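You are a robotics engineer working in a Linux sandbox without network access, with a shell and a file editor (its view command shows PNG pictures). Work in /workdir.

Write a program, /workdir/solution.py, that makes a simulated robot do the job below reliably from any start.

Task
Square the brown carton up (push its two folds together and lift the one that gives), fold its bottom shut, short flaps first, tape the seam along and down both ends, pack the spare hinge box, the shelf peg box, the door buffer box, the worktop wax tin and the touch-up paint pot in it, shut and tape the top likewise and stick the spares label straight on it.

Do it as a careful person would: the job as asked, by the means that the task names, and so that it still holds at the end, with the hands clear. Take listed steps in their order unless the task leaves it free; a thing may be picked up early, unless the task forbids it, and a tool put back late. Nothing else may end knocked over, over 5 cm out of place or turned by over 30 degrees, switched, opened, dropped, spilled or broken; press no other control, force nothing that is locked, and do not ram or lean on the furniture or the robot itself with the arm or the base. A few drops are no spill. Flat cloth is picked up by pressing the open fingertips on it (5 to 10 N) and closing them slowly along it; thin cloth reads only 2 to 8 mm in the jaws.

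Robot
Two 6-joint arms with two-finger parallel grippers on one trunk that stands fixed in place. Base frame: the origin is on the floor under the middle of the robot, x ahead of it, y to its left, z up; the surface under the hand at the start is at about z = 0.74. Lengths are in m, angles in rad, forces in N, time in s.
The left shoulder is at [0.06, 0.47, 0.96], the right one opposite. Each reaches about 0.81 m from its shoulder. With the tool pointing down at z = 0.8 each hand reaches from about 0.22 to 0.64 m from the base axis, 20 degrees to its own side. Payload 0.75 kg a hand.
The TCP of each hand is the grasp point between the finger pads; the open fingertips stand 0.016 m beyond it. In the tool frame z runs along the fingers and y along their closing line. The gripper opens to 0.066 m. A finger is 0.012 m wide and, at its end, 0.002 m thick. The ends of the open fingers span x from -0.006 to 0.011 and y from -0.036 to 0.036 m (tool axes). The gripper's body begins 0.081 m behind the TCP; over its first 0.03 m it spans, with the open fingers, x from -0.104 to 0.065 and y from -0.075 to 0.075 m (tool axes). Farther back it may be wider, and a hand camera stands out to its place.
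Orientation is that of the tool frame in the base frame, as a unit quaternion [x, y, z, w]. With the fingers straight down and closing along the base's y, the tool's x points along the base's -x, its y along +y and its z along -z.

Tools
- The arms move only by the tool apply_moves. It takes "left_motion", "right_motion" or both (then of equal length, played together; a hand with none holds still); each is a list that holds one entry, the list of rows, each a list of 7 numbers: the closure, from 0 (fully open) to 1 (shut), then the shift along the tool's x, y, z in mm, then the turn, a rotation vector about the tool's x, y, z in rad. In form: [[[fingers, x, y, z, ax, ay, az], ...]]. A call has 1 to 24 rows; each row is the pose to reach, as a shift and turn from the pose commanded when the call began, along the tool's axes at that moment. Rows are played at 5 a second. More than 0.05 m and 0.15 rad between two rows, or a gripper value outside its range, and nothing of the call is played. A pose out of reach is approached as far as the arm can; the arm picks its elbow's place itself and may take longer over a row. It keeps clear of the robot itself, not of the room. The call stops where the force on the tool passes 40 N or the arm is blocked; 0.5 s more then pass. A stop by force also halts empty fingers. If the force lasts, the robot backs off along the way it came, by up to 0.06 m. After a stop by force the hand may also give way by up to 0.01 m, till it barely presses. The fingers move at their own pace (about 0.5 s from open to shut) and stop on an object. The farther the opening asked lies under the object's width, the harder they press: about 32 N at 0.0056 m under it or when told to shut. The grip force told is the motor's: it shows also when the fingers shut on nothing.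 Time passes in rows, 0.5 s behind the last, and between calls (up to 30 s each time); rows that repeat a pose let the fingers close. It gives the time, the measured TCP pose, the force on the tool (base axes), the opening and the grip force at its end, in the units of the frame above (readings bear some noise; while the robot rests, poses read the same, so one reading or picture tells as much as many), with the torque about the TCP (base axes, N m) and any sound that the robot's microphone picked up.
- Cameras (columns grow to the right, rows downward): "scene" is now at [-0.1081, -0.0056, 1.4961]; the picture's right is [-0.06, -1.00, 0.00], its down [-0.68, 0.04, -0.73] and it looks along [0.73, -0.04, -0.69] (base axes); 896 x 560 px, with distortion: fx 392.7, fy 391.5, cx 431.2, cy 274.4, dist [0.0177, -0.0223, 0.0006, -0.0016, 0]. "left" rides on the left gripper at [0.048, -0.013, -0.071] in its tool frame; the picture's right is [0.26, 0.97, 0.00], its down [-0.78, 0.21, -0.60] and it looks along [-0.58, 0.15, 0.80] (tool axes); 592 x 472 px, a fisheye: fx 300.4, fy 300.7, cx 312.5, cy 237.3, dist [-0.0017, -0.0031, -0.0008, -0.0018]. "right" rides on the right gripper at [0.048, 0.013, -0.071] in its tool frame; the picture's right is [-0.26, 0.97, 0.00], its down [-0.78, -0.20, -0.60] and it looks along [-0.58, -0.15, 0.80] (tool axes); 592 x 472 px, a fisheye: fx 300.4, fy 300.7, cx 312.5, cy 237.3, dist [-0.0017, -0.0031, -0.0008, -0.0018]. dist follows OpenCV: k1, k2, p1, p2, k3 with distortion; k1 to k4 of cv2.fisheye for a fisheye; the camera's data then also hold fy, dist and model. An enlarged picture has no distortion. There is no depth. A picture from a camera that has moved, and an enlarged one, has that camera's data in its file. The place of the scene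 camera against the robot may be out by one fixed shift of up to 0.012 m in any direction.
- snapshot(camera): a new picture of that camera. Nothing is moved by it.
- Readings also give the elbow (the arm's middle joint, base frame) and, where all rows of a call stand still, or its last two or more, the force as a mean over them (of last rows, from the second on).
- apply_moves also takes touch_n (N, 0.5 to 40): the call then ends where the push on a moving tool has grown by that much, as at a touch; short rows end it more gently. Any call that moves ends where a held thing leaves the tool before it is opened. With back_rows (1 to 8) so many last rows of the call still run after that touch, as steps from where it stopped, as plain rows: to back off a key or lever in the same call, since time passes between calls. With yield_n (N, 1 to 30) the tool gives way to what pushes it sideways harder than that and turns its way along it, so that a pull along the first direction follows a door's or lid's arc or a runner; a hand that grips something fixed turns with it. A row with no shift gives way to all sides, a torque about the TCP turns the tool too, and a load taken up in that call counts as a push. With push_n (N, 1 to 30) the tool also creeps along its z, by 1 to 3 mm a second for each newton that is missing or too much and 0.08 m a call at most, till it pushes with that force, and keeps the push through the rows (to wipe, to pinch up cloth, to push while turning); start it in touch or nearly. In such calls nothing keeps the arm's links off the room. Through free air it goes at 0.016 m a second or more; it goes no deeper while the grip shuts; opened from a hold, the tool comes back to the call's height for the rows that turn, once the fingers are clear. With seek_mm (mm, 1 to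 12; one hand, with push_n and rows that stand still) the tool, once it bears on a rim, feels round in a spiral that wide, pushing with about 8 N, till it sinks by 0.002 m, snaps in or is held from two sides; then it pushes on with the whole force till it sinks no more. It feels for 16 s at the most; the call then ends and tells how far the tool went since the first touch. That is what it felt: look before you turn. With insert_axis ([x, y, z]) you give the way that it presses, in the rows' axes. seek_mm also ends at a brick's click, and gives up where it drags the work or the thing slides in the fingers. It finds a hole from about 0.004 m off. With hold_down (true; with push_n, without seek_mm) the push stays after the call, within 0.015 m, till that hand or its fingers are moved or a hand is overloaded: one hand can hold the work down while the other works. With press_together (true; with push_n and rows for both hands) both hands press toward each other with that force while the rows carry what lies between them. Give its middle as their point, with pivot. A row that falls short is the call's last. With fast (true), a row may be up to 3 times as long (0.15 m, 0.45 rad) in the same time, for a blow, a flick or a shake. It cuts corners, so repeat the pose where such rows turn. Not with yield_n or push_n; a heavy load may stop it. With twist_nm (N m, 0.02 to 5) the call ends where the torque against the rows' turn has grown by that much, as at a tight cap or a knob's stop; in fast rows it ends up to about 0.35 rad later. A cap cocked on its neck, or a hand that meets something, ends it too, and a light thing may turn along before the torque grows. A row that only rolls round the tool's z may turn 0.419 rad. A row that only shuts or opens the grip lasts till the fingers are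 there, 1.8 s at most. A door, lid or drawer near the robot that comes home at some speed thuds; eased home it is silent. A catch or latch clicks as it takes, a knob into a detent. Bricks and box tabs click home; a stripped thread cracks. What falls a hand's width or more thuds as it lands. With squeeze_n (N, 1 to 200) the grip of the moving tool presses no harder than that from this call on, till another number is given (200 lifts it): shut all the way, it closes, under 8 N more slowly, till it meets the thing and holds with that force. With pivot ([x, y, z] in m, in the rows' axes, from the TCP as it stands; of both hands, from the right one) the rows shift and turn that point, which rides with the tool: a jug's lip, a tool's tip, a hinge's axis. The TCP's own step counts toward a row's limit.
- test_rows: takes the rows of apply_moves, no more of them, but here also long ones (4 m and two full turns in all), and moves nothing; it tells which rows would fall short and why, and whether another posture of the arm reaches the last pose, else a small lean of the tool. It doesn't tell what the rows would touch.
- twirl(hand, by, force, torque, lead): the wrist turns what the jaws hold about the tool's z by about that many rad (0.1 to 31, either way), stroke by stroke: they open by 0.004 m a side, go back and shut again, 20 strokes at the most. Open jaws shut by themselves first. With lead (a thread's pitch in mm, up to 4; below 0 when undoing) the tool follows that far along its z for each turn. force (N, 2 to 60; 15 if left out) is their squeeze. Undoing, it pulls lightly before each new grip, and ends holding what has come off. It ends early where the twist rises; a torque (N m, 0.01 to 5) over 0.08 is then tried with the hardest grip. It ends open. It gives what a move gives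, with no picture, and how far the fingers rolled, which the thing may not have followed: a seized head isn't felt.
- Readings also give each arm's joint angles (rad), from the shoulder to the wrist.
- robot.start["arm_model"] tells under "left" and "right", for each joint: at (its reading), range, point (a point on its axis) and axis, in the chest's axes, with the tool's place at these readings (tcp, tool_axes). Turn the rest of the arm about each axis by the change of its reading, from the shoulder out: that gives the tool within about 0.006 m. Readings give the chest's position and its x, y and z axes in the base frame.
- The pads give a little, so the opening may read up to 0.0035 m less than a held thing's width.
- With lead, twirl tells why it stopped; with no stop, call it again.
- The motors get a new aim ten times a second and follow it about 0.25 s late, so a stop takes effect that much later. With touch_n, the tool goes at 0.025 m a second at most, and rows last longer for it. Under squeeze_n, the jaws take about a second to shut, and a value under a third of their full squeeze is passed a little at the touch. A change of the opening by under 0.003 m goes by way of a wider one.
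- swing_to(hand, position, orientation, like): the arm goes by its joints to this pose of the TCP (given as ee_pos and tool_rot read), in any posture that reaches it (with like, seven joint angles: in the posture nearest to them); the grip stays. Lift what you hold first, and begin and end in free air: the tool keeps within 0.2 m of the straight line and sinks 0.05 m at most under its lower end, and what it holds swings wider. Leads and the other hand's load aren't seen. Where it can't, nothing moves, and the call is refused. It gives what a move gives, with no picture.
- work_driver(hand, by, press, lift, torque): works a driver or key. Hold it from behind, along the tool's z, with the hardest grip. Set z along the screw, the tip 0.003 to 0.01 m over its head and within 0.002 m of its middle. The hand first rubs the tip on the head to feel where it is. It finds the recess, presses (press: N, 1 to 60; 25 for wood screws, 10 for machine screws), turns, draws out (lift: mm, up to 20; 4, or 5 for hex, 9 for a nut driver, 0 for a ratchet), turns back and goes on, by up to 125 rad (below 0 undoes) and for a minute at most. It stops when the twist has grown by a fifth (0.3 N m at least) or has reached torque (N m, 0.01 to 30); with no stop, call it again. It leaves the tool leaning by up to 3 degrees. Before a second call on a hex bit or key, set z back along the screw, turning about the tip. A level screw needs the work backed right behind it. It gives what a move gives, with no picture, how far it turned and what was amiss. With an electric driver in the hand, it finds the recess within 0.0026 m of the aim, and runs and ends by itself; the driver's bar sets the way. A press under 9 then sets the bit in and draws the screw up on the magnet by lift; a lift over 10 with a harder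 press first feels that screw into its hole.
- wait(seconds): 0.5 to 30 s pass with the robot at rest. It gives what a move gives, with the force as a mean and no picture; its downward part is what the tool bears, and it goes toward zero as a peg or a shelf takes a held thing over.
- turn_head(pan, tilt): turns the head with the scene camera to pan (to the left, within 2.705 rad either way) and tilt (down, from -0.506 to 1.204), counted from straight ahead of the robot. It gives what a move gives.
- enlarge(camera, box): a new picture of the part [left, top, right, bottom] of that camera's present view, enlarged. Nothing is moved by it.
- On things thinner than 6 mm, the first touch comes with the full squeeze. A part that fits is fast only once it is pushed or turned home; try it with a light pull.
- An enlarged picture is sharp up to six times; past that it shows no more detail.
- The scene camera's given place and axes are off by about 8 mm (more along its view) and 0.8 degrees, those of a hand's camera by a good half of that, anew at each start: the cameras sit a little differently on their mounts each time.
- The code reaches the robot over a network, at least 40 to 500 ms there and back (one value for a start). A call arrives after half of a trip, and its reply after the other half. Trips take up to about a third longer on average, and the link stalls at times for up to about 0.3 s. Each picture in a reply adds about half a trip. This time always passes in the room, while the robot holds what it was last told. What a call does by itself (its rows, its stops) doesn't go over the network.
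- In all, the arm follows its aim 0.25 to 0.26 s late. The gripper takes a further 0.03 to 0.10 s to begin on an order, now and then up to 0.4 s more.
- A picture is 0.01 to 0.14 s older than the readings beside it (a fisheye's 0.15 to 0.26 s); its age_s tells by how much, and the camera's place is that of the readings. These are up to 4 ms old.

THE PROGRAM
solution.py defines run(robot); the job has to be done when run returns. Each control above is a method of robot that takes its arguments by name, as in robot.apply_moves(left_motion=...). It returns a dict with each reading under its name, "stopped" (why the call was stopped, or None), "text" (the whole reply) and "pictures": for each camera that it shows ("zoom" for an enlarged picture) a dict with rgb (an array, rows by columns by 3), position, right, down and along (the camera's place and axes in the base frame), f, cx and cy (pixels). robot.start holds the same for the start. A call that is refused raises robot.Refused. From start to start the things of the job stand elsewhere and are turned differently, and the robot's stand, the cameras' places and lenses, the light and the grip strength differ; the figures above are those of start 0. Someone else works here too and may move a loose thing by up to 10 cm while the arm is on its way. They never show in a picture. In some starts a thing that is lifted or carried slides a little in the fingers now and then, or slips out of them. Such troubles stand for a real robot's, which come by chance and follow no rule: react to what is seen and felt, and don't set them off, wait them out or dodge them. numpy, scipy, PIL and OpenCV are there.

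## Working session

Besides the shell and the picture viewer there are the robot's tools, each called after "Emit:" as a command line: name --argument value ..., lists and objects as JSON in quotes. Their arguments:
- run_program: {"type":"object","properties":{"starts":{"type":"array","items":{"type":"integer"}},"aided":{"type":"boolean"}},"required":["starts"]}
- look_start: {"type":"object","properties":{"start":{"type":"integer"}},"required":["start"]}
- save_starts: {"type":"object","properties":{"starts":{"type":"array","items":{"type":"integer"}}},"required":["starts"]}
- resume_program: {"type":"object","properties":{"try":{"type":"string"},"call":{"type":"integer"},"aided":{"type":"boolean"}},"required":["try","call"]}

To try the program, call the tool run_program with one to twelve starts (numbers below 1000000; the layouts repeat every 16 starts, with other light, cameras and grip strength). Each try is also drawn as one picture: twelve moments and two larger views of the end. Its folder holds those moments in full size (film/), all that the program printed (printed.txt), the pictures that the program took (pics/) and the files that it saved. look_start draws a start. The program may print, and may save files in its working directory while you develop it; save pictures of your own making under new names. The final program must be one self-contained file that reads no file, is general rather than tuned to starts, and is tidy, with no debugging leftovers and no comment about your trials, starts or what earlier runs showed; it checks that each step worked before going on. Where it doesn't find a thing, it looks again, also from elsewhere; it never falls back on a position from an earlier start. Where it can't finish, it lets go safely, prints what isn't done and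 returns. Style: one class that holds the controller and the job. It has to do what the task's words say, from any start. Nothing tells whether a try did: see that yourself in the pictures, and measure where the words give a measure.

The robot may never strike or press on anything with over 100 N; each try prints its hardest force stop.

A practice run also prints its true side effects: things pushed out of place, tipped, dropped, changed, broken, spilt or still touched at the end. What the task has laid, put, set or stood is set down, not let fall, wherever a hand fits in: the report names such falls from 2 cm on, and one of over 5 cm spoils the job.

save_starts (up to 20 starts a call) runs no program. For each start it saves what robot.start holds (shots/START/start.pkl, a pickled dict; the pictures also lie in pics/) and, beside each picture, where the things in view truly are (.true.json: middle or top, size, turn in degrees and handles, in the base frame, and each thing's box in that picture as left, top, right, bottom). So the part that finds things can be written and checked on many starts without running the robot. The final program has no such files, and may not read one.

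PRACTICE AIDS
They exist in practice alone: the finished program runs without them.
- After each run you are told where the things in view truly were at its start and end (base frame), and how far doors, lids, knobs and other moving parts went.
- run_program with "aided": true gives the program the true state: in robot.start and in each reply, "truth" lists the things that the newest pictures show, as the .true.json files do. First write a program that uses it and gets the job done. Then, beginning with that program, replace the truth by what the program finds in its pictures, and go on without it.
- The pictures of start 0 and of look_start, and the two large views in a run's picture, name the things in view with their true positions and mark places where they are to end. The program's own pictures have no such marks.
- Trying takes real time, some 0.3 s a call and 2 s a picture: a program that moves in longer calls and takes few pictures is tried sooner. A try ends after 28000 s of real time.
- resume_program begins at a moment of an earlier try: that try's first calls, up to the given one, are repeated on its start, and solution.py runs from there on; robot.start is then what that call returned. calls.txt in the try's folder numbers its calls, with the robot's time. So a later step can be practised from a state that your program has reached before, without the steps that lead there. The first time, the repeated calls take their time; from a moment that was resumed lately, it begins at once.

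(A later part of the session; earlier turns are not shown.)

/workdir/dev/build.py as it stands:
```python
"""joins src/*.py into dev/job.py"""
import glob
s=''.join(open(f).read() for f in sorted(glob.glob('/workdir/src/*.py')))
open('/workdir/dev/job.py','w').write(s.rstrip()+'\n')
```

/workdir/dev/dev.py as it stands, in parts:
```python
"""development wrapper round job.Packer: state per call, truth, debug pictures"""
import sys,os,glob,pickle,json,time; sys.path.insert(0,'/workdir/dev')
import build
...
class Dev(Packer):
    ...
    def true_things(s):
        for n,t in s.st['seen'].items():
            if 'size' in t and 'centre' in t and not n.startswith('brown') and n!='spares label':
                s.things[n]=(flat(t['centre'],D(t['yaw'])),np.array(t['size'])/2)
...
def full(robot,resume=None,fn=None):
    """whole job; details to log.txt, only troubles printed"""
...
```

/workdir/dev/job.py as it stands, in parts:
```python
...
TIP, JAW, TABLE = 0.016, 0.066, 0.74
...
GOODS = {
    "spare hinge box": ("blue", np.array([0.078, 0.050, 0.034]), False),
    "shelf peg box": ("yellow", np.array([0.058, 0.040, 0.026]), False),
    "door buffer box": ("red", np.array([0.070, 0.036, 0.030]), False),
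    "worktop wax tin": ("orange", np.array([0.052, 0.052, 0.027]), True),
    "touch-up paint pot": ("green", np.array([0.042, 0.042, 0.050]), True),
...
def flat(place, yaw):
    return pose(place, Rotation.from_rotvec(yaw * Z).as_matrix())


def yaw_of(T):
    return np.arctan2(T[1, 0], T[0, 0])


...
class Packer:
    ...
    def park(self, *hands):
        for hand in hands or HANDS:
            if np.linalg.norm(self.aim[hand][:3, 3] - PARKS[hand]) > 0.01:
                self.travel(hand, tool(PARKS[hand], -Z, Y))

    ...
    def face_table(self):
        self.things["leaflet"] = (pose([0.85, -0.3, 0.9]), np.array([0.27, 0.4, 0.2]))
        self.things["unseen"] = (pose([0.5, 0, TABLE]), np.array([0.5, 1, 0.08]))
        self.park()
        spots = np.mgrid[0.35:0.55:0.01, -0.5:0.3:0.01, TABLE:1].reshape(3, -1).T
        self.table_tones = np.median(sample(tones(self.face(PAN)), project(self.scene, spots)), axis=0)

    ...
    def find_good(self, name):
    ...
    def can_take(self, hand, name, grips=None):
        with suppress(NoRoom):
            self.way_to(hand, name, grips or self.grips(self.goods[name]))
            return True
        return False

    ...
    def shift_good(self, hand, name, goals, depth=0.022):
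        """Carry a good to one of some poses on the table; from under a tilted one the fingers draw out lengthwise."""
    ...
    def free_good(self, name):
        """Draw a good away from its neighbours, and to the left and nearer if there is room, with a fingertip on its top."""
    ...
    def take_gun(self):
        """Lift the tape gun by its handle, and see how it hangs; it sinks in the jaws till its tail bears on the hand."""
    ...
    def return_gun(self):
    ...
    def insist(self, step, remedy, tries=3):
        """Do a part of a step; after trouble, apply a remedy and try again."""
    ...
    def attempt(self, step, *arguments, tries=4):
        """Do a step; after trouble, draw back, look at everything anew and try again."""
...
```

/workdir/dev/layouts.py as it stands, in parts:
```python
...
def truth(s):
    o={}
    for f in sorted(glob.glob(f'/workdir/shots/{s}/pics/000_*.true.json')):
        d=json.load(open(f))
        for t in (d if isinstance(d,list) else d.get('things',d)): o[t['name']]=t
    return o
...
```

```bash
cd /workdir; grep -n "    def \|^def \|^class " dev/job.py | sed -n 1,260p; wc -l runs/147_start103/calls.txt; tail -30 runs/147_start103/printed.txt
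```

```text
90:class Trouble(Exception):
94:class NoRoom(Trouble):
98:class Shortfall(Trouble):
102:class Slip(Trouble):
108:def unit(v):
112:def heading(yaw):
116:def wrap(angle, period=2 * np.pi):
120:def pose(place, axes=np.eye(3)):
126:def flat(place, yaw):
130:def yaw_of(T):
134:def tool(place, fingers, closing):
141:def tip(place, fingers, closing, side=0.0):
146:def dipped(level, dip):
151:def shift(T, by):
155:def along(T, by):
159:def turned(T, axis, angle, about):
164:def nudge(change, about=np.zeros(3)):
170:def put(T, points):
174:def inverse(T):
178:def turn_between(A, B):
182:def between(A, B, t):
187:def steps(A, B, step, turn):
192:def box_distance(T, half, points):
199:def links(hand, q):
209:def forward(hand, q):
214:def postures(hand, T):
230:def nearest_posture(hand, T, q):
235:def leeway(q):
240:def follow(hand, path, q):
254:def best_track(hand, path):
259:def levers(hand, q, point):
267:def sag(hand, q):
278:def hand_balls(closure):
288:def finger_ends(T, gap=JAW):
292:def resting(T, z, gap=JAW):
297:def arm_balls(hand, q, balls):
308:def view_of(picture):
314:def project(view, points):
319:def sight(view, pixels, z):
326:def pixels_per_metre(view, point):
330:def sample(image, pixels):
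338:def tones(rgb):
344:def coloured(view, colour):
349:def blobs(mask, join, least):
358:def with_print(view, pixels, scale):
367:def with_band(view, pixels, middle):
377:def extent(pixels):
382:def cut_off(view, pixels):
387:def block(size):
391:def drum(diameter, height, count=36):
396:def fit_outline(sights, starts, doubt):
404:    def misses(x, start):
414:def outline(view, points, margin=0.0):
421:def still_there(view, colour, points):
429:def fit_lying_gun(view, middle, yaw, side):
443:def edge_field(view, blur):
458:def edge_support(view, lines, blur=1.0):
468:def fit_edges(view, model, start, spread, tries=1500):
490:def dashes(edges, length=0.012):
496:def rims(faces):
500:def unhidden(view, points, faces):
508:def finger_marks(view, T, gap):
532:def fit_errors(sightings, touches):
536:    def misses(errors):
553:def carton_faces(upper, lower):
576:def carton_points(points, rows, height):
587:def carton_lines(view, faces, row, height, lines=None):
593:def fit_carton(view, faces, row, height, spread):
602:def flap_lines(view, carton, row, k, bend):
609:def fit_short_flap(view, carton, row, k, bends):
612:    def evidence(bend):
621:def fit_long_flap(view, carton, row, k, bends):
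628:    def fit(bend):
636:def edge_fit(view, lines, least=30, blur=1):
642:class Packer:
645:    def __init__(self, robot):
665:    def call(self, name, **arguments):
675:    def at(self, hand):
678:    def joints(self, hand):
681:    def gap(self, hand):
684:    def lag(self, hand):
687:    def settle(self, hand):
692:    def resync(self, hand):
697:    def true_up(self, hand):
706:    def command(self, hand, q, force):
716:    def play(self, tracks, **options):
737:    def check_move(self, reply, hands, short=False):
752:    def swing(self, hand, rows):
765:    def move(self, paths, step=0.03, turn=0.1, rest=0, push=None, **options):
786:    def go(self, hand, path, push=0.0, **options):
789:    def by(self, hand, offset, **options):
792:    def grip(self, closure, *hands, **options):
796:    def regrip(self, hand, gap, T, push=0.0):
803:    def bear(self, hand, force, reach=0.02):
816:    def balls(self, hand, closure=None):
820:    def clearances(self, hand, track, closure=None, without=()):
832:    def route(self, hand, goal):
837:        def free(a, b, least=-1.0):
871:    def travel(self, hand, path, to_lift=False):
888:    def pass_through(self, hand, corners):
911:    def rate(self, hand, path, closure, without, near):
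919:    def choose(self, hand, paths, closure=None, without=(), near=0.02):
933:    def back_off(self, hand):
942:    def look(self, middle, half):
958:    def park(self, *hands):
963:    def face(self, pan):
969:    def face_table(self):
976:    def showing(self, hand, low, high, least_dip):
993:    def calibrate(self, count, touch):
1022:    def refine_calibration(self):
1026:    def touch_table(self, hand, T):
1036:    def survey(self):
1051:    def find_furniture(self):
1072:    def patches(self, colour, z, around=-0.12):
1080:    def search(self, name, colour, z, fit, half):
1083:        def places():
1107:    def check_place(self, name, colour, points, half):
1114:    def find_good(self, name):
1118:        def fit(view, pixels, middle):
1135:    def find_label(self):
1138:        def fit(view, pixels, middle):
1146:    def find_gun(self):
1147:        def fit(view, _, middle):
1160:    def note_gun(self):
1166:    def grips(self, good, depth=0.022, leans=None):
1178:    def way_to(self, hand, name, grips):
1185:    def can_take(self, hand, name, grips=None):
1191:    def pick(self, hand, name, grips):
1213:    def set_down(self, hand, path):
1225:    def free_spots(self, name, xs, ys):
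1233:    def handy_spots(self, hand, name):
1238:    def shift_good(self, hand, name, goals, depth=0.022):
1252:    def right_good(self, name):
1267:    def free_good(self, name):
1284:    def clear_away(self, name):
1287:        def places(xs, ys):
1300:    def clear_table(self):
1314:    def frame(self):
1319:    def faces(self):
1322:    def solid(self):
1325:    def note_carton(self):
1337:    def see_carton(self, shifted=0.012, turned_by=4, sheared=0, bent=(0, 0, 0, 0), least=0.2):
1359:    def find_carton(self, bent=(0, 0, 0, 0)):
1378:    def find_folded_carton(self):
1389:    def together(self, paths, push):
1401:    def pinch(self, frames, spins, turns, dips, force):
1424:    def slide(self, place, yaw, within=0.012):
1436:    def turn_over(self):
1451:    def stopping_paths(self, middle, yaw):
1461:    def pressing_paths(self, middle, yaw, angle):
1473:    def raising_paths(self, middle, yaw, angle):
1497:    def rate_site(self, middle, yaw):
1517:    def best_site(self):
1531:    def lay_ready(self):
1550:    def push_folds(self):
1581:    def stand_up(self):
1603:    def hinge(self, k):
1610:    def on_flap(self, k, run, bend, r, off=0.0):
1615:    def bend(self, k):
1618:    def expect(self, k, bend):
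1622:    def hold_carton(self, k=LEFT):
1650:    def let_carton_go(self, clear):
1656:    def square(self):
1682:    def crease(self, k):
1692:        def place(x, z, gap, roll):
1708:    def dragging_path(self, k, sense, bends, dips, way, roll):
1721:    def drag_far_flap(self):
1734:    def shut_short_flaps(self):
1752:    def top(self):
1756:    def lid(self):
1759:    def shut_long_flaps(self):
1795:    def spread_long_flaps(self):
1818:    def gun_pose(self, roller, pitch, ahead):
1823:    def note_grip(self, grip):
1828:    def grasp_gun(self, path, way_back):
1843:    def hoisting_paths(self, G, roll):
1850:    def hoist_gun(self):
1862:    def drag_gun(self):
1879:    def fetch_gun(self):
1893:    def way_to_gun(self):
1900:    def take_gun(self):
1913:    def gun_seat(self):
1917:    def fit_gun(self, spread):
1926:    def see_gun(self):
1942:    def follow_gun(self):
1948:    def return_gun(self):
1960:    def tape_path(self, marks):
1964:    def last_marks(self):
1973:    def roll_tape(self, marks, effort=1.0):
1979:    def start_tape(self):
1992:    def hold_aside(self):
1999:    def is_taped(self):
2006:    def tape_seam(self):
2022:    def berth(self, name, offset=(1, 1, 1)):
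2027:    def packing_paths(self, name, grip):
2034:    def packing_grips(self, name):
2044:    def pack(self, name):
2052:    def make_room(self, name):
2062:    def put_in(self, name):
2081:    def is_packed(self, name):
2092:    def hand_over(self, name, grips):
2109:    def take_label(self):
2126:    def on_label(self, x, z=0.0):
2131:    def bring_label(self, roll, slant):
2140:    def lay_label(self):
2153:    def label_skew(self):
2162:    def dab(self, point, lift):
2173:    def release(self, hand):
2191:    def withdraw(self, *hands):
2196:    def insist(self, step, remedy, tries=3):
2206:    def attempt(self, step, *arguments, tries=4):
2222:    def get_ready(self):
2231:    def open_carton(self):
2240:    def shut_and_tape(self):
2248:    def stand_upright(self):
2254:    def label_carton(self):
2264:    def work(self):
2282:def run(robot):
645 runs/147_start103/calls.txt
Drawing back, because the shelf peg box has moved.
Drawing back, because the shelf peg box is not in the jaws.
Drawing back, because the shelf peg box is not in the jaws.
Drawing back, because the shelf peg box is not in the jaws.
Stopped because the shelf peg box is not in the jaws. Not done: packing the shelf peg box, packing the door buffer box, packing the worktop wax tin, packing the touch-up paint pot, shutting and taping its top, sticking the label on, putting the tape gun back.
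```

```bash
cd /workdir; sed -n 1066,1312p dev/job.py; sed -n 1924,1942p dev/job.py; sed -n 2040,2092p dev/job.py; sed -n 2190,2283p dev/job.py; grep -n "def full" -A28 dev/dev.py
```

```text
            yaw = max(depths, key=lambda yaw: (depths[yaw] < depths[yaw].min() + 0.015).sum())
            local = put(inverse(flat([0, 0, 0], yaw)), points[depths[yaw] < depths[yaw].min() + 0.02])
            foot = along(flat([0, 0, TABLE], yaw), [local[:, 0].min(), (local[:, 1].min() + local[:, 1].max()) / 2, 0])
            leaning = foot @ nudge(np.r_[0, 0, 0, rad(20) * Y])
            self.things["leaflet"] = (along(leaning, [0.1, 0, 0.15]), np.array([0.1, np.ptp(local[:, 1]) / 2 + 0.005, 0.16]))

    def patches(self, colour, z, around=-0.12):
        """The places on the table, and off the leaflet, where a colour shows at some height."""
        view = self.look([0.48, around, TABLE], 0.66)
        least = (0.012 * pixels_per_metre(view, WORK)) ** 2
        places = [sight(view, pixels.mean(axis=0), z) for pixels in blobs(coloured(view, colour), 3, least)]
        places = [p for p in places if self.edge - 0.03 < p[0] < 0.8 and -0.9 < p[1] < 0.6]
        return [p for p in places if box_distance(*self.things["leaflet"], p) > 0][:4]

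    def search(self, name, colour, z, fit, half):
        """Look for a thing where it was last seen, then at each patch of its colour, then with the arms away and the head turned."""

        def places():
            if name in self.things:
                yield self.things[name][0][:3, 3]
            yield from self.patches(colour, z)
            self.park()
            for pan, around in ((PAN + 0.5, 0.2), (PAN - 0.4, -0.45)):
                self.face(pan)
                yield from self.patches(colour, z, around)

        scene = self.scene
        try:
            for place in places():
                view = self.look(place, half)
                scale = pixels_per_metre(view, place)
                for join in (0.005, 0.03):
                    for pixels in blobs(coloured(view, colour), join * scale, (0.015 * scale) ** 2)[:3]:
                        found = fit(view, pixels, sight(view, pixels.mean(axis=0), z))
                        if found is not None:
                            return found
        finally:
            if self.scene is not scene:
                self.face(PAN)
        raise Trouble(f"the {name} is not to be seen")

    def check_place(self, name, colour, points, half):
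        """See that nobody has moved a thing, unless it has been found again just where it was last in doubt."""
        middle = points.mean(axis=0)
        if np.linalg.norm(middle - self.doubted) > 0.004 and not still_there(self.look(middle, half), colour, points):
            self.doubted = middle
            raise Trouble(f"the {name} has moved")

    def find_good(self, name):
        colour, size, is_round = GOODS[name]
        solid = drum(size[0], size[2]) if is_round else block(size)

        def fit(view, pixels, middle):
            whole, best, least = with_print(view, pixels, pixels_per_metre(view, middle)), None, 0.003
            banded = [(with_band(view, whole, middle), [0, 1, 2])] if is_round else []
            for seen, order in [(whole, [0, 1, 2]), *banded, (whole, [0, 2, 1]), (whole, [1, 2, 0])]:
                corners, upright = solid[:, order], is_round and order[2] == 2
                starts = [flat([*middle[:2], TABLE + size[order[2]] / 2], k * np.pi / 4) for k in range(1 if upright else 4)]
                T, misfit = fit_outline([(view, np.eye(4), seen, corners)], starts, LEVEL_DOUBT)
                if misfit < least:
                    best, least = SimpleNamespace(T=T, size=size[order], corners=corners, round=upright), misfit - 0.001
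                if least < 0.0003:
                    break
            return best

        good = self.goods[name] = self.search(name, colour, TABLE + size[2] / 2, fit, 0.13)
        self.things[name] = (good.T, good.size / 2)
        return good

    def find_label(self):
        """The label on its feeder; its x axis points into the feeder."""

        def fit(view, pixels, middle):
            starts = [flat(middle, yaw) for yaw in (-0.5, 0, 0.5)]
            T, misfit = fit_outline([(view, np.eye(4), pixels, block(LABEL))], starts, LEVEL_DOUBT)
            return flat(T[:3, 3], wrap(yaw_of(T), np.pi)) if misfit < 0.003 else None

        self.label = self.search("label feeder", "white", TABLE + 0.075, fit, 0.15)
        self.things["label feeder"] = (along(self.label, [0.0145, 0, -0.037]), np.array([0.0715, 0.06, 0.039]))

    def find_gun(self):
        def fit(view, _, middle):
            blue = blobs(coloured(view, "bluish"), 2, (0.025 * pixels_per_metre(view, middle)) ** 2)
            ahead = [middle - sight(view, part.mean(axis=0), middle[2]) for part in blue]
            fits = [fit_lying_gun(view, middle, np.arctan2(way[1], way[0]) - 0.1 * side, side)
                    for way in ahead if 0.075 < np.linalg.norm(way) < 0.22 for side in (1, -1)]
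            G, score = max(fits, key=lambda pair: pair[1], default=(None, 0))
            return G if score > 0.31 else None

        self.gun = self.search("tape gun", "tape", TABLE + 0.029, fit, 0.24)
        if self.gun_home is None:
            self.gun_home = self.gun
        self.note_gun()

    def note_gun(self):
        for name, (middle, half) in GUN_PARTS.items():
            self.things[name] = (along(self.gun, middle), np.array(half))

    # ---- the goods ----

    def grips(self, good, depth=0.022, leans=None):
        """Tool poses in the frame of a good that hold it across its short side, leaning ahead and aside."""
        leans = leans or [(lean, aside) for aside in (0, 14, -14) for lean in (0, 15, -15, 30, -30, 42, -42, 52, -52)]
        yaws = rad(np.arange(0, 360, 20)) if good.round else (0, np.pi)
        height = max(good.size[2] / 2 - depth, 0.007 - good.size[2] / 2)
        grips = []
        for (lean, aside), yaw in product(leans, yaws):
            end = height * Z + 0.007 * np.tan(rad(lean)) * heading(yaw)
            T = along(tip(end, dipped(heading(yaw), 90 - lean), heading(yaw + np.pi / 2)), [-0.003, 0, 0])
            grips.append(turned(T, heading(yaw), rad(aside), height * Z))
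        return grips

    def way_to(self, hand, name, grips):
        """The way down to a good by the best of some grips, and the closure of the jaws for it."""
        good = self.goods[name]
        opening = max(0, 1 - (good.size[1] + 0.018) / JAW)
        paths = [[shift(T, 0.045 * Z), T] for T in (good.T @ grip for grip in grips)]
        return self.choose(hand, paths, opening, (name, *HANDS), near=0.012), opening

    def can_take(self, hand, name, grips=None):
        with suppress(NoRoom):
            self.way_to(hand, name, grips or self.grips(self.goods[name]))
            return True
        return False

    def pick(self, hand, name, grips):
        """Lift a good by the best of some grips; gives the grip."""
        good = self.goods[name]
        (above, T), opening = self.way_to(hand, name, grips)
        self.closure[hand] = opening
        self.travel(hand, [above, T])
        self.check_place(name, GOODS[name][0], put(good.T, good.corners), 0.1)
        for height in (good.size[2] / 2, 0):
            self.go(hand, shift(T, height * Z), step=0.008)
            if self.lag(hand)[2] > 0.011:
                raise Trouble(f"the fingers came down on the {name}")
        self.grip(1, hand)
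        if abs(self.gap(hand) + 0.0015 - good.size[1]) > 0.006:
            self.grip(opening, hand)
            raise Trouble(f"the {name} is not in the jaws")
        grip = inverse(good.T) @ T
        del self.things[name]
        self.held[hand] = SimpleNamespace(name=name, way_back=[above, T], opening=opening)
        self.load[hand] = (0.8, np.array([[*inverse(grip)[:3, 3], np.linalg.norm(good.size[:2]) / 2]]))
        self.go(hand, above, step=0.015)
        return grip

    def set_down(self, hand, path):
        """Bring what a hand holds along a path to rest, let go, and go back the same way."""
        self.travel(hand, path)
        if self.gap(hand) < 0.01:
            raise Slip(f"the {self.held[hand].name} has slipped out")
        self.go(hand, path[1:-1] + [shift(path[-1], 0.012 * Z)], step=0.015)
        self.go(hand, shift(path[-1], -0.002 * Z), step=0.004)
        del self.load[hand]
        self.nose[hand] = TIP * Z
        self.grip(self.held.pop(hand).opening, hand)
        self.go(hand, path[-2::-1], step=0.015)

    def free_spots(self, name, xs, ys):
        """Places on the table with room for a good and for fingers round it, the roomiest first."""
        spots = np.array([(x, y, TABLE + self.goods[name].size[2] / 2) for y in ys for x in xs if x > self.edge + 0.05])
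        room = np.min([box_distance(*box, spots) for other, box in self.things.items() if other != name], axis=0)
        room = np.minimum(room, (self.left_edge - spots[:, 1]) / 2 + 0.028)
        order = np.argsort(-np.minimum(room, 0.085), kind="stable")
        return spots[order[room[order] > 0.05]][:12]

    def handy_spots(self, hand, name):
        """Free places within easy reach of a hand, not far aside from where a good is."""
        ys = np.arange(0.1, 0.47, 0.02) if hand == "left" else np.arange(-0.5, 0.06, 0.02)
        return self.free_spots(name, np.arange(0.3, 0.52, 0.02), ys[np.argsort(np.abs(ys - self.goods[name].T[1, 3]))])

    def shift_good(self, hand, name, goals, depth=0.022):
        """Carry a good to one of some poses on the table; from under a tilted one the fingers draw out lengthwise."""
        good = self.goods[name]
        grip = self.pick(hand, name, self.grips(good, depth))
        paths = [[shift(T @ grip, 0.045 * Z) if T[2, 2] > 0.99 else along(T @ grip, -0.05 * Z), T @ grip] for T in goals]
        balls = self.load.pop(hand)
        try:
            path = self.choose(hand, paths, self.held[hand].opening, near=0.012)
        finally:
            self.load[hand] = balls
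        good.T = path[-1] @ inverse(grip)
        self.set_down(hand, path)
        self.things[name] = (good.T, good.size / 2)

    def right_good(self, name):
        """Find a good; one that has fallen on its side is first tilted till it tips on to its base."""
        for _ in range(3):
            good = self.find_good(name)
            if good.size[2] == GOODS[name][1][2]:
                return good
            lean = np.arctan2(*good.size[1:]) + rad(13)
            tilts = [nudge(np.array([0, 0, 0, side * lean, 0, 0])) for side in (1, -1)]
            rise = -put(tilts[0], good.corners)[:, 2].min() - good.size[2] / 2
            hand = "left" if self.can_take("left", name, self.grips(good, 0.013)) else "right"
            self.shift_good(hand, name, [flat(spot + rise * Z, yaw) @ tilt for spot, yaw, tilt
                                         in product(self.handy_spots(hand, name)[:5], rad(np.arange(0, 360, 30)), tilts)], 0.013)
            self.park(hand)
        raise Trouble(f"the {name} does not stay on its base")

    def free_good(self, name):
        """Draw a good away from its neighbours, and to the left and nearer if there is room, with a fingertip on its top."""
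        good = self.find_good(name)
        middle, near = good.T[:3, 3], np.arange(-0.06, 0.061, 0.015)
        touches = [resting(tip(middle, dipped(heading(yaw), dip), roll * heading(yaw + np.pi / 2)), middle[2] + good.size[2] / 2, 0)
                   for dip, yaw, roll in product((75, 60, 45, 33), rad([45, -45, 90, 0, -90]), (1, -1))]
        paths = [[shift(T, 0.04 * Z), T, shift(T, spot - middle), shift(T, spot - middle + 0.04 * Z)]
                 for spot in self.free_spots(name, middle[0] + near, middle[1] - near)[:4] for T in touches]
        for last, hand in enumerate(HANDS if middle[1] > 0.03 else HANDS[::-1]):
            with suppress(() if last else NoRoom):
                path = self.choose(hand, paths, 1, (name,), near=0.008)
                break
        self.closure[hand] = 1.0
        self.travel(hand, path)
        self.go(hand, [path[1], *path[1:], path[3]], step=0.006, push=np.outer([0, -5, -5, 0, 0], Z))
        self.park(hand)

    def clear_away(self, name):
        """Stand a good to the left of where the carton is worked on."""

        def places(xs, ys):
            return [flat(spot, yaw) for spot in self.free_spots(name, xs, ys) for yaw in rad(np.arange(0, 360, 45))]

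        good = self.right_good(name)
        if good.T[1, 3] - good.size[0] / 2 > 0.1:
            return
        if not self.can_take("left", name):
            self.park("left")
            self.shift_good("right", name, places(np.arange(0.27, 0.44, 0.02), (0.04, 0.02, 0.06, 0, 0.08, -0.02)))
            self.park("right")
            self.find_good(name)
        self.shift_good("left", name, places(np.arange(0.28, 0.62, 0.02), np.arange(0.19, 0.47, 0.02)))

    def clear_table(self):
        """Clear all goods away, from the left on; one that is hemmed in waits for the others."""
        waiting = sorted((name for name in GOODS if name not in self.packed), key=lambda name: -self.goods[name].T[1, 3])
        for turn in range(4):
            for name in list(waiting):
                with suppress(NoRoom):
                    if turn > 1:
                        self.free_good(name)
                    self.attempt(self.clear_away, name)
                    waiting.remove(name)
        self.park()

    # ---- seeing the carton ----
        return view, *fit_edges(view, lambda rows: np.array([put(seat @ nudge(row), lines) for row in rows]), np.zeros(6), spread)

    def see_gun(self):
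        """Find how the gun sits in the jaws, from views of it in a few poses."""
        seat, plate, sights = self.gun_seat(), GUN_PLATE - GUN_GRIP, []
        for yaw in (45, 15, 65, 30):
            with suppress(NoRoom):
                self.travel("right", self.choose("right", [[self.gun_pose(np.array([0.5, y, z]), 55, heading(rad(yaw)))]
                                                           for y, z in product((-0.15, -0.25, -0.35), (0.98, 1.03))]))
                (view, off, fit), T = self.fit_gun([0.008, 0.006, 0.008, 0.05, 0.25, 0.06]), self.at("right")
                if fit > 0.3:
                    sights.append((view, T, project(view, put(T @ seat @ nudge(off), plate)), plate))
            if len(sights) > 1:
                S, misfit = fit_outline(sights, [seat], np.array([0.003, 0.001, 0.003, 0.02, 0.08, 0.02]))
                if misfit < 0.003:
                    return self.note_grip(inverse(along(S, -GUN_GRIP)))
        raise Trouble("the tape gun is not to be seen in the hand")

    def follow_gun(self):
        if max(scores) <= 0:
            raise NoRoom(f"no way into the carton for the {name}")
        return [grip for grips, score in zip(choices, scores) if score > 0.8 * max(scores) for grip in grips]

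    def pack(self, name):
        if not self.is_packed(name):
            self.put_in(name)
            if not self.is_packed(name):
                raise Trouble(f"the {name} is not in the carton")
        self.packed.append(name)
        self.note_carton()

    def make_room(self, name):
        """Bring the carton back to its place, and draw a good out till a hand can take it."""
        with suppress(NoRoom):
            self.stand_upright()
        for _ in range(3):
            self.find_good(name)
            if any(self.can_take(hand, name) for hand in HANDS):
                return
            self.free_good(name)

    def put_in(self, name):
        """Put a good in the carton; the left hand first brings it within reach of the right if need be."""
        if self.cramped:
            self.make_room(name)
        self.right_good(name)
        grips = self.packing_grips(name)
        if not self.can_take("right", name, grips):
            self.hand_over(name, grips)
        grip = self.pick("right", name, grips)
        self.see_carton(0.008, 3)
        load = self.load.pop("right")
        path = self.choose("right", self.packing_paths(name, grip), 1 - self.goods[name].size[1] / JAW, ("carton",), near=0.012)
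        self.load["right"] = load
        self.goods[name].T = path[-1] @ inverse(grip)
        self.held["right"].opening = 1 - (self.goods[name].size[1] + 0.01) / JAW
        self.travel("right", path)
        self.see_carton(0.006, 2)
        self.set_down("right", path)

    def is_packed(self, name):
        """Whether a good shows inside the carton; the far edge of its top tells how to aim better for the next."""
        view, (colour, size, _) = self.find_carton(), GOODS[name]
        middle, scale = self.berth(name)[:3, 3], pixels_per_metre(view, self.top())
        for pixels in blobs(coloured(view, colour) & outline(view, self.lid(), 0), 0.005 * scale, (0.015 * scale) ** 2):
            top = sight(view, pixels, middle[2] + size[2] / 2) - middle
            ahead = np.percentile(top @ self.frame()[1], 99.5) - size[1] / 2
            self.drift += 0.6 * ahead * (abs(ahead) < 0.014)
            return True
        return False

    def hand_over(self, name, grips):

    def withdraw(self, *hands):
        for hand in hands or HANDS[::-1]:
            self.release(hand)
        self.park(*hands)

    def insist(self, step, remedy, tries=3):
        """Do a part of a step; after trouble, apply a remedy and try again."""
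        for _ in range(tries - 1):
            try:
                return step()
            except Trouble as trouble:
                print(f"Once more, because {trouble}.")
                remedy()
        return step()

    def attempt(self, step, *arguments, tries=4):
        """Do a step; after trouble, draw back, look at everything anew and try again."""
        self.cramped = False
        for count in range(tries):
            try:
                if count:
                    self.survey()
                return step(*arguments)
            except Trouble as trouble:
                print(f"Drawing back, because {trouble}.")
                with suppress(Trouble):
                    self.withdraw()
                if count == tries - 1 or self.cramped and isinstance(trouble, NoRoom):
                    raise
                self.cramped = isinstance(trouble, NoRoom)

    def get_ready(self):
        """Learn the errors of the arms and the camera, find everything and make room."""
        self.face_table()
        self.insist(partial(self.calibrate, 12, False), self.withdraw)
        self.insist(self.survey, self.withdraw)
        self.attempt(self.refine_calibration)
        self.clear_table()
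        self.attempt(self.refine_calibration)

    def open_carton(self):
        if self.carton.height is None:
            if self.carton.row[3] == FLAT:
                self.lay_ready()
            if self.carton.row[3] < rad(32):
                self.push_folds()
            self.stand_up()
        self.square()

    def shut_and_tape(self):
        self.slide(WORK, WORK_YAW, 0.025)
        self.square()
        self.shut_short_flaps()
        self.slide(*((WORK, WORK_YAW) if self.carton.height == INVERTED else (WORK + 0.015 * Y, WORK_YAW + rad(5))))
        self.shut_long_flaps()
        self.tape_seam()

    def stand_upright(self):
        self.slide((max(0.4, self.edge + 0.11), -0.195), rad(10))
        if self.carton.height == INVERTED:
            self.turn_over()
        self.spread_long_flaps()

    def label_carton(self):
        self.slide((0.42, -0.13), 0)
        if self.label_skew() is None:
            self.lay_label()
        for x in (0.06, 0.035, 0.01, 0.104):
            self.dab(self.on_label(x), True)
        skew = self.label_skew()
        if skew is None or skew > rad(8):
            raise Trouble("the label does not lie straight on the carton")

    def work(self):
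        """Do the whole job, or tell what is left of it."""
        plan = [("squaring the carton up", self.open_carton), ("shutting and taping its bottom", self.shut_and_tape),
                ("standing it upright", self.stand_upright), *[(f"packing the {name}", self.pack, name) for name in GOODS],
                ("shutting and taping its top", self.shut_and_tape), ("sticking the label on", self.label_carton),
                ("putting the tape gun back", self.fetch_gun)]
        try:
            self.get_ready()
            while plan:
                self.attempt(*plan[0][1:])
                del plan[0]
            print("The carton is packed, taped and labelled.")
        except Trouble as trouble:
            with suppress(Trouble):
                self.withdraw()
            print(f"Stopped because {trouble}. Not done: {', '.join(step[0] for step in plan)}.")


def run(robot):
    Packer(robot).work()
171:def full(robot,resume=None,fn=None):
172-    """whole job; details to log.txt, only troubles printed"""
173-    import builtins,traceback,dev
174-    log=open('log.txt','w',buffering=1); s=Dev(robot,resume); t0=time.time(); real=builtins.print
175-    def quiet(*a,**k): real(*a,**k,file=log)
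176-    def loud(*a,**k):
177-        e=sys.exc_info()[1]; where=[] if e is None else [f'{t.name}:{t.lineno}' for t in traceback.extract_tb(e.__traceback__) if t.name not in('insist','attempt','work','wrapped','call','play','check_move','move','go')][:5]
178-        for f in (log,sys.stdout): real(f'[{s.n}]',*[str(x).split(' Not done')[0][:130] for x in a],*where,file=f)
179-    dev.print=quiet; job.print=loud
180-    for name in 'survey clear_table clear_away lay_ready push_folds stand_up square slide shut_short_flaps shut_long_flaps take_gun fetch_gun see_gun tape_seam turn_over spread_long_flaps pack take_label lay_label label_carton'.split():
181-        def wrapped(self,*a,_f=getattr(Packer,name),_n=name):
182-            r=_f(self,*a); self.save(); quiet(f'== {_n} {a[0] if _n in("pack","clear_away") else ""} [{self.n}] {time.time()-t0:.0f}s')
183-            if _n=='survey': self.report()
184-            if _n=='tape_seam':
185-                real(f'[{self.n}] tape',self.heard.replace('heard:','|').replace('rip, ','r').replace('rip','r'))
186-                if Dev.peeks: self.ends(); self.save()
187-            if _n=='pack' and a[0] in self.truth: quiet((inverse(self.berth(a[0]))@np.r_[self.truth[a[0]]['centre'],1]*1000).round()[:3],self.truth[a[0]].get('tilt'),round(self.drift,4))
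188-            return r
189-        wrapped.__name__=name; setattr(Dev,name,wrapped)
190-    try: (fn or Packer.work)(s)
191-    except Exception: real(f'[{s.n}]',traceback.format_exc()[-700:])
192-    s.look(WORK+0.05*Z,0.3); real(f'{time.time()-t0:.0f}s real')
193-Dev.peeks=True
194-def tape_log(s,tag):
195-    _,f,n=s.frame(); Packer.look(s,s.top()+0.05*Z,0.25); t=s.truth.get('brown carton'); F=np.array(s.now['right_ft_force']); d='?'
196-    if t:
197-        c=np.array(t['centre']); s.st.setdefault('c0',c); d=f"{(c-s.st['c0'])@f*1000:.0f}"
198-    print(f"  T{s.n} {tag} {s.rollers()} F{F@f:.0f},{F[2]:.0f} d{d} L{s.lag('left')@f*1000:.0f},{s.now['left_ft_force'][2]:.0f}",s.now['text'].count('short by')*'!',s.heard.replace('heard:','').replace('rip','r').replace(', ','').replace(' ',''))
199-def roll_logged(s,marks,effort=1.0):
```

```bash
cd /workdir; cat > solution.py <<'EOF'
import sys; sys.path.insert(0,'/workdir/dev')
from dev import *
import builtins
say=builtins.print
T0=time.time()
_call=Dev.call
def capped(s,name,**kw):
    if time.time()-T0>1320:
        say('time cap'); raise SystemExit
    return _call(s,name,**kw)
Dev.call=capped
def experiment(s):
    name='shelf peg box'
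    s.face_table(); s.insist(partial(s.calibrate,12,False),s.withdraw); s.insist(s.survey,s.withdraw); s.attempt(s.refine_calibration)
    say('label',s.label[:3,3].round(3),round(np.degrees(yaw_of(s.label))),{k:s.st['seen']['spares label'].get(k) for k in('centre','yaw')},'edge',round(s.edge,3),f'[{s.n}] {time.time()-T0:.0f}s')
    def tell(tag):
        g=s.find_good(name); t=s.truth.get(name,{})
        say(tag,g.T[:3,3].round(3),round(np.degrees(yaw_of(g.T))),g.size,'true',t.get('centre'),t.get('yaw'),t.get('tilt'),f'[{s.n}] {time.time()-T0:.0f}s')
    def put_near():
        s.find_good(name)
        hand='left' if s.can_take('left',name) else 'right'
        x=max(0.235,s.edge+0.03)
        s.shift_good(hand,name,[flat([x+dx,y,TABLE+GOODS[name][1][2]/2],yaw) for dx in(0,0.005) for y in(0.04,0.06,0.02) for yaw in(0,np.pi)])
        s.park()
    tell('first')
    s.attempt(put_near,tries=2); tell('near trunk')
    for turn in range(3):
        with suppress(NoRoom):
            if turn: s.free_good(name); tell('freed')
            s.attempt(s.clear_away,name,tries=2); break
    s.park(); tell('taken away')
    def gun():
        s.take_gun(); say('gun taken',f'[{s.n}] {time.time()-T0:.0f}s'); s.return_gun()
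    s.attempt(gun,tries=2); s.park()
def run(robot): full(robot,fn=experiment)
EOF
sed -n 1879,1912p dev/job.py; sed -n 1948,1958p dev/job.py; grep -n "^from\|^import" dev/job.py; python3 -c "import solution" && echo ok
```

```text
    def fetch_gun(self):
        """Bring a fallen gun home."""
        for _ in range(4):
            self.find_gun()
            if steps(self.gun, self.gun_home, 0.04, 0.35) == 1:
                return
            try:
                self.hoist_gun()
            except (NoRoom, Shortfall):
                self.withdraw("right")
                self.drag_gun()
            self.park("right")
        raise Trouble("the tape gun does not lie in its place")

    def way_to_gun(self):
        """The way down to the gun's handle, and that for laying it back."""
        grips = {dip: tool(GUN_GRIP, dipped(X, dip), Y) for dip in (36, 41, 31, 46, 51, 56, 63, 70)}
        paths = [[shift(self.gun @ grip, 0.07 * Z), self.gun @ grip, shift(self.gun_home @ grip, 0.004 * (dip - 16) * Z),
                  self.gun_home @ grip] for dip, grip in grips.items()]
        return self.choose("right", paths, 0, (*GUN_PARTS, "left"), near=0.008)

    def take_gun(self):
        """Lift the tape gun by its handle, and see how it hangs; it sinks in the jaws till its tail bears on the hand."""
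        self.find_gun()
        try:
            path = self.way_to_gun()
        except NoRoom:
            self.fetch_gun()
            path = self.way_to_gun()
        self.grasp_gun(path[:2], path[2:])
        self.note_grip(tool(GUN_GRIP, dipped(X, 31), Y))
        self.by("right", 0.16 * Z, step=0.02)
        self.see_gun()

    def return_gun(self):
        try:
            self.set_down("right", self.held["right"].way_back)
        except Trouble as trouble:
            print(f"Fetching the tape gun, because {trouble}.")
            self.withdraw()
            with suppress(Trouble):
                self.attempt(self.fetch_gun)
        else:
            self.gun = self.gun_home
            self.note_gun()
2:import re
3:from contextlib import suppress
4:from functools import partial
5:from itertools import groupby, product
6:from types import SimpleNamespace
8:import cv2
9:import numpy as np
10:from scipy import ndimage
11:from scipy.optimize import least_squares
12:from scipy.spatial.transform import Rotation
ok
```

Emit:
run_program --starts '[71,87,55,39]' --aided true

```text
start 71: the program ran to its end; ended at 347 s after 186 calls; force stops 0; side effects: none; picture: runs/148_start71/film.png
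truly, at the start (base frame, m): brown carton middle [0.349, -0.255, 0.742], turned -64.0 degrees; spare hinge box middle [0.328, 0.19, 0.757], turned 78.0 degrees; brown carton inside top [0.309, -0.275, 0.828], turned -64.0 degrees; shelf peg box middle [0.403, -0.034, 0.753], turned 71.0 degrees; door buffer box middle [0.358, 0.081, 0.755], turned -150.0 degrees; worktop wax tin middle [0.312, -0.047, 0.753], turned -117.0 degrees; touch-up paint pot middle [0.493, -0.078, 0.765], turned 164.0 degrees; spares label middle [0.476, 0.109, 0.815], turned -88.0 degrees; label feeder middle [0.502, 0.11, 0.777], turned -88.0 degrees; brown carton left top flap middle [0.414, -0.184, 0.749], turned to 0.0 degrees (shut 90.0, open 0.0); brown carton back wall middle [0.424, -0.408, 0.752], turned to 178.0 degrees (shut 90.0, open 0.0); brown carton left wall middle [0.333, -0.224, 0.749], turned to 2.0 degrees (shut 90.0, open 0.0); brown carton front top flap middle [0.433, -0.214, 0.742], turned to 0.0 degrees (shut 90.0, open 0.0); brown carton back top flap middle [0.508, -0.366, 0.752], turned to 0.0 degrees (shut 90.0, open 0.0); brown carton back bottom flap middle [0.34, -0.449, 0.752], turned to 0.0 degrees (shut 90.0, open 0.0); brown carton front bottom flap middle [0.264, -0.297, 0.742], turned to 0.0 degrees (shut 90.0, open 0.0)
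truly, at the end (base frame, m): brown carton middle [0.349, -0.255, 0.742], turned -64.0 degrees; spare hinge box middle [0.328, 0.19, 0.757], turned 78.0 degrees; brown carton inside top [0.309, -0.275, 0.828], turned -64.0 degrees; shelf peg box middle [0.602, 0.252, 0.753], turned 135.0 degrees; door buffer box middle [0.358, 0.081, 0.755], turned -150.0 degrees; worktop wax tin middle [0.312, -0.047, 0.753], turned -117.0 degrees; touch-up paint pot middle [0.493, -0.078, 0.765], turned 164.0 degrees; spares label middle [0.476, 0.109, 0.815], turned -88.0 degrees; blue tape gun middle [0.374, -0.647, 0.769], turned -4.0 degrees; brown carton back bottom flap middle [0.34, -0.449, 0.752], turned to 0.0 degrees (shut 90.0, open 0.0)
truly, parts that move: brown carton left top flap turns from 90 (shut) to 0 (open) degrees: 0 at the start, 0 to 0 on the way, 0 at the end; brown carton back wall turns from 90 (shut) to 0 (open) degrees: 178 at the start, 178 to 178 on the way, 178 at the end; brown carton left wall turns from 90 (shut) to 0 (open) degrees: 2 at the start, 2 to 2 on the way, 2 at the end; brown carton front top flap turns from 90 (shut) to 0 (open) degrees: 0 at the start, 0 to 0 on the way, 0 at the end; brown carton back top flap turns from 90 (shut) to 0 (open) degrees: 0 at the start, 0 to 0 on the way, 0 at the end; brown carton back bottom flap turns from 90 (shut) to 0 (open) degrees: 0 at the start, 0 to 0 on the way, 0 at the end; brown carton front bottom flap turns from 90 (shut) to 0 (open) degrees: 0 at the start, 0 to 0 on the way, 0 at the end; brown carton left bottom flap turns from 90 (shut) to 0 (open) degrees: 0 at the start, 0 to 0 on the way, 0 at the end
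label [0.479 0.11  0.815] 2 {'centre': [0.476, 0.109, 0.815], 'yaw': -88.0} edge 0.224 [134] 480s
first [ 0.406 -0.033  0.753] 70 [0.058 0.04  0.026] true [0.403, -0.034, 0.753] 71.0 0 [135] 483s
near trunk [0.255 0.043 0.753] 1 [0.058 0.04  0.026] true [0.254, 0.042, 0.753] 0.0 0 [150] 538s
taken away [0.605 0.253 0.753] 137 [0.058 0.04  0.026] true [0.602, 0.252, 0.753] 135.0 0 [167] 599s
gun taken [178] 649s
690s real

start 87: the program ran to its end; ended at 331 s after 190 calls; force stops 0; side effects: none; picture: runs/148_start87/film.png
truly, at the start (base frame, m): brown carton middle [0.349, -0.255, 0.742], turned -64.0 degrees; spare hinge box middle [0.328, 0.19, 0.757], turned 78.0 degrees; brown carton inside top [0.309, -0.275, 0.828], turned -64.0 degrees; shelf peg box middle [0.403, -0.034, 0.753], turned 71.0 degrees; door buffer box middle [0.358, 0.081, 0.755], turned -150.0 degrees; worktop wax tin middle [0.312, -0.047, 0.753], turned -117.0 degrees; touch-up paint pot middle [0.493, -0.078, 0.765], turned 164.0 degrees; spares label middle [0.476, 0.109, 0.815], turned -88.0 degrees; label feeder middle [0.502, 0.11, 0.777], turned -88.0 degrees; brown carton left top flap middle [0.414, -0.184, 0.749], turned to 0.0 degrees (shut 90.0, open 0.0); brown carton left wall middle [0.333, -0.224, 0.749], turned to 2.0 degrees (shut 90.0, open 0.0); brown carton front top flap middle [0.433, -0.214, 0.742], turned to 0.0 degrees (shut 90.0, open 0.0); brown carton back wall middle [0.424, -0.407, 0.752], turned to 178.0 degrees (shut 90.0, open 0.0); brown carton back bottom flap middle [0.34, -0.449, 0.752], turned to 0.0 degrees (shut 90.0, open 0.0); brown carton back top flap middle [0.508, -0.366, 0.752], turned to 0.0 degrees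 (shut 90.0, open 0.0); brown carton front bottom flap middle [0.264, -0.297, 0.742], turned to 0.0 degrees (shut 90.0, open 0.0)
truly, at the end (base frame, m): brown carton middle [0.349, -0.255, 0.742], turned -64.0 degrees; spare hinge box middle [0.328, 0.19, 0.757], turned 78.0 degrees; brown carton inside top [0.309, -0.275, 0.828], turned -64.0 degrees; shelf peg box middle [0.437, 0.265, 0.753], turned 45.0 degrees; door buffer box middle [0.358, 0.081, 0.755], turned -150.0 degrees; worktop wax tin middle [0.312, -0.047, 0.753], turned -117.0 degrees; touch-up paint pot middle [0.493, -0.078, 0.765], turned 164.0 degrees; spares label middle [0.476, 0.109, 0.815], turned -88.0 degrees; blue tape gun middle [0.374, -0.646, 0.769], turned -4.0 degrees; brown carton back bottom flap middle [0.34, -0.449, 0.752], turned to 0.0 degrees (shut 90.0, open 0.0)
truly, parts that move: brown carton left top flap turns from 90 (shut) to 0 (open) degrees: 0 at the start, 0 to 0 on the way, 0 at the end; brown carton left wall turns from 90 (shut) to 0 (open) degrees: 2 at the start, 2 to 2 on the way, 2 at the end; brown carton front top flap turns from 90 (shut) to 0 (open) degrees: 0 at the start, 0 to 0 on the way, 0 at the end; brown carton back wall turns from 90 (shut) to 0 (open) degrees: 178 at the start, 178 to 178 on the way, 178 at the end; brown carton back bottom flap turns from 90 (shut) to 0 (open) degrees: 0 at the start, 0 to 0 on the way, 0 at the end; brown carton back top flap turns from 90 (shut) to 0 (open) degrees: 0 at the start, 0 to 0 on the way, 0 at the end; brown carton front bottom flap turns from 90 (shut) to 0 (open) degrees: 0 at the start, 0 to 0 on the way, 0 at the end; brown carton left bottom flap turns from 90 (shut) to 0 (open) degrees: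 0 at the start, 0 to 0 on the way, 0 at the end
label [0.478 0.111 0.815] 2 {'centre': [0.476, 0.109, 0.815], 'yaw': -88.0} edge 0.22 [138] 473s
first [ 0.405 -0.032  0.753] 70 [0.058 0.04  0.026] true [0.403, -0.034, 0.753] 71.0 0 [139] 475s
near trunk [0.252 0.041 0.753] 1 [0.058 0.04  0.026] true [0.252, 0.039, 0.753] 0.0 0 [154] 525s
taken away [0.438 0.267 0.753] 45 [0.058 0.04  0.026] true [0.437, 0.265, 0.753] 45.0 0 [171] 579s
gun taken [182] 623s
661s real

start 55: the program ran to its end; ended at 318 s after 192 calls; force stops 0; side effects: none; picture: runs/148_start55/film.png
truly, at the start (base frame, m): brown carton middle [0.349, -0.255, 0.742], turned -64.0 degrees; spare hinge box middle [0.328, 0.19, 0.757], turned 78.0 degrees; brown carton inside top [0.309, -0.275, 0.828], turned -64.0 degrees; shelf peg box middle [0.403, -0.034, 0.753], turned 71.0 degrees; door buffer box middle [0.358, 0.081, 0.755], turned -150.0 degrees; worktop wax tin middle [0.312, -0.047, 0.753], turned -117.0 degrees; touch-up paint pot middle [0.493, -0.078, 0.765], turned 164.0 degrees; spares label middle [0.476, 0.109, 0.815], turned -88.0 degrees; label feeder middle [0.502, 0.11, 0.777], turned -88.0 degrees; brown carton back wall middle [0.424, -0.407, 0.752], turned to 178.0 degrees (shut 90.0, open 0.0); brown carton back top flap middle [0.508, -0.366, 0.752], turned to 0.0 degrees (shut 90.0, open 0.0); brown carton back bottom flap middle [0.34, -0.449, 0.752], turned to 0.0 degrees (shut 90.0, open 0.0); brown carton left top flap middle [0.414, -0.184, 0.749], turned to 0.0 degrees (shut 90.0, open 0.0); carton leaflet middle [0.704, -0.377, 0.873], turned -79.0 degrees; brown carton front top flap middle [0.433, -0.214, 0.742], turned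 to 0.0 degrees (shut 90.0, open 0.0); brown carton left wall middle [0.333, -0.224, 0.749], turned to 2.0 degrees (shut 90.0, open 0.0)
truly, at the end (base frame, m): brown carton middle [0.349, -0.255, 0.742], turned -64.0 degrees; spare hinge box middle [0.328, 0.19, 0.757], turned 78.0 degrees; brown carton inside top [0.309, -0.275, 0.828], turned -64.0 degrees; shelf peg box middle [0.44, 0.273, 0.753], turned 44.0 degrees; door buffer box middle [0.358, 0.081, 0.755], turned -150.0 degrees; worktop wax tin middle [0.312, -0.047, 0.753], turned -117.0 degrees; touch-up paint pot middle [0.493, -0.078, 0.765], turned 164.0 degrees; spares label middle [0.476, 0.109, 0.815], turned -88.0 degrees; blue tape gun middle [0.375, -0.639, 0.769], turned -4.0 degrees; brown carton back bottom flap middle [0.34, -0.449, 0.752], turned to 0.0 degrees (shut 90.0, open 0.0)
truly, parts that move: brown carton back wall turns from 90 (shut) to 0 (open) degrees: 178 at the start, 178 to 178 on the way, 178 at the end; brown carton back top flap turns from 90 (shut) to 0 (open) degrees: 0 at the start, 0 to 0 on the way, 0 at the end; brown carton back bottom flap turns from 90 (shut) to 0 (open) degrees: 0 at the start, 0 to 0 on the way, 0 at the end; brown carton left top flap turns from 90 (shut) to 0 (open) degrees: 0 at the start, 0 to 0 on the way, 0 at the end; brown carton front top flap turns from 90 (shut) to 0 (open) degrees: 0 at the start, 0 to 0 on the way, 0 at the end; brown carton left wall turns from 90 (shut) to 0 (open) degrees: 2 at the start, 2 to 2 on the way, 2 at the end; brown carton front bottom flap turns from 90 (shut) to 0 (open) degrees: 0 at the start, 0 to 0 on the way, 0 at the end; brown carton left bottom flap turns from 90 (shut) to 0 (open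) degrees: 0 at the start, 0 to 0 on the way, 0 at the end
label [0.478 0.111 0.815] 2 {'centre': [0.476, 0.109, 0.815], 'yaw': -88.0} edge 0.224 [138] 456s
first [ 0.405 -0.032  0.753] 70 [0.058 0.04  0.026] true [0.403, -0.034, 0.753] 71.0 0 [139] 459s
near trunk [0.255 0.042 0.753] 2 [0.058 0.04  0.026] true [0.254, 0.04, 0.753] 0.0 0 [154] 508s
taken away [0.442 0.275 0.753] 44 [0.058 0.04  0.026] true [0.44, 0.273, 0.753] 44.0 0 [169] 558s
gun taken [183] 606s
643s real

start 39: the program ran to its end; ended at 344 s after 195 calls; force stops 0; side effects: none; picture: runs/148_start39/film.png
truly, at the start (base frame, m): brown carton middle [0.349, -0.255, 0.742], turned -64.0 degrees; spare hinge box middle [0.328, 0.19, 0.757], turned 78.0 degrees; brown carton inside top [0.309, -0.275, 0.828], turned -64.0 degrees; shelf peg box middle [0.403, -0.034, 0.753], turned 71.0 degrees; door buffer box middle [0.358, 0.081, 0.755], turned -150.0 degrees; worktop wax tin middle [0.312, -0.047, 0.753], turned -117.0 degrees; touch-up paint pot middle [0.493, -0.078, 0.765], turned 164.0 degrees; spares label middle [0.476, 0.109, 0.815], turned -88.0 degrees; label feeder middle [0.502, 0.11, 0.777], turned -88.0 degrees; brown carton back wall middle [0.424, -0.407, 0.752], turned to 178.0 degrees (shut 90.0, open 0.0); brown carton back bottom flap middle [0.34, -0.449, 0.752], turned to 0.0 degrees (shut 90.0, open 0.0); brown carton left wall middle [0.333, -0.224, 0.749], turned to 2.0 degrees (shut 90.0, open 0.0); brown carton back top flap middle [0.508, -0.366, 0.752], turned to 0.0 degrees (shut 90.0, open 0.0); brown carton front bottom flap middle [0.264, -0.297, 0.742], turned to 0.0 degrees (shut 90.0, open 0.0); brown carton left bottom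 flap middle [0.252, -0.264, 0.749], turned to 0.0 degrees (shut 90.0, open 0.0); brown carton front top flap middle [0.433, -0.214, 0.742], turned to 0.0 degrees (shut 90.0, open 0.0)
truly, at the end (base frame, m): brown carton middle [0.349, -0.255, 0.742], turned -64.0 degrees; spare hinge box middle [0.328, 0.19, 0.757], turned 78.0 degrees; brown carton inside top [0.309, -0.275, 0.828], turned -64.0 degrees; shelf peg box middle [0.602, 0.25, 0.753], turned 134.0 degrees; door buffer box middle [0.358, 0.081, 0.755], turned -150.0 degrees; worktop wax tin middle [0.312, -0.047, 0.753], turned -117.0 degrees; touch-up paint pot middle [0.493, -0.078, 0.765], turned 164.0 degrees; spares label middle [0.476, 0.109, 0.815], turned -88.0 degrees; blue tape gun middle [0.382, -0.64, 0.769], turned -3.0 degrees; brown carton back bottom flap middle [0.34, -0.449, 0.752], turned to 0.0 degrees (shut 90.0, open 0.0)
truly, parts that move: brown carton back wall turns from 90 (shut) to 0 (open) degrees: 178 at the start, 178 to 178 on the way, 178 at the end; brown carton back bottom flap turns from 90 (shut) to 0 (open) degrees: 0 at the start, 0 to 0 on the way, 0 at the end; brown carton left wall turns from 90 (shut) to 0 (open) degrees: 2 at the start, 2 to 2 on the way, 2 at the end; brown carton back top flap turns from 90 (shut) to 0 (open) degrees: 0 at the start, 0 to 0 on the way, 0 at the end; brown carton front bottom flap turns from 90 (shut) to 0 (open) degrees: 0 at the start, 0 to 0 on the way, 0 at the end; brown carton left bottom flap turns from 90 (shut) to 0 (open) degrees: 0 at the start, 0 to 0 on the way, 0 at the end; brown carton front top flap turns from 90 (shut) to 0 (open) degrees: 0 at the start, 0 to 0 on the way, 0 at the end; brown carton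 left top flap turns from 90 (shut) to 0 (open) degrees: 0 at the start, 0 to 0 on the way, 0 at the end
label [0.478 0.11  0.815] 2 {'centre': [0.476, 0.109, 0.815], 'yaw': -88.0} edge 0.222 [137] 474s
first [ 0.405 -0.033  0.753] 70 [0.058 0.04  0.026] true [0.403, -0.034, 0.753] 71.0 0 [138] 477s
near trunk [0.258 0.045 0.753] 2 [0.058 0.04  0.026] true [0.258, 0.044, 0.753] 0.0 0 [155] 532s
taken away [0.603 0.251 0.753] 135 [0.058 0.04  0.026] true [0.602, 0.25, 0.753] 134.0 0 [173] 591s
gun taken [185] 640s
680s real
```

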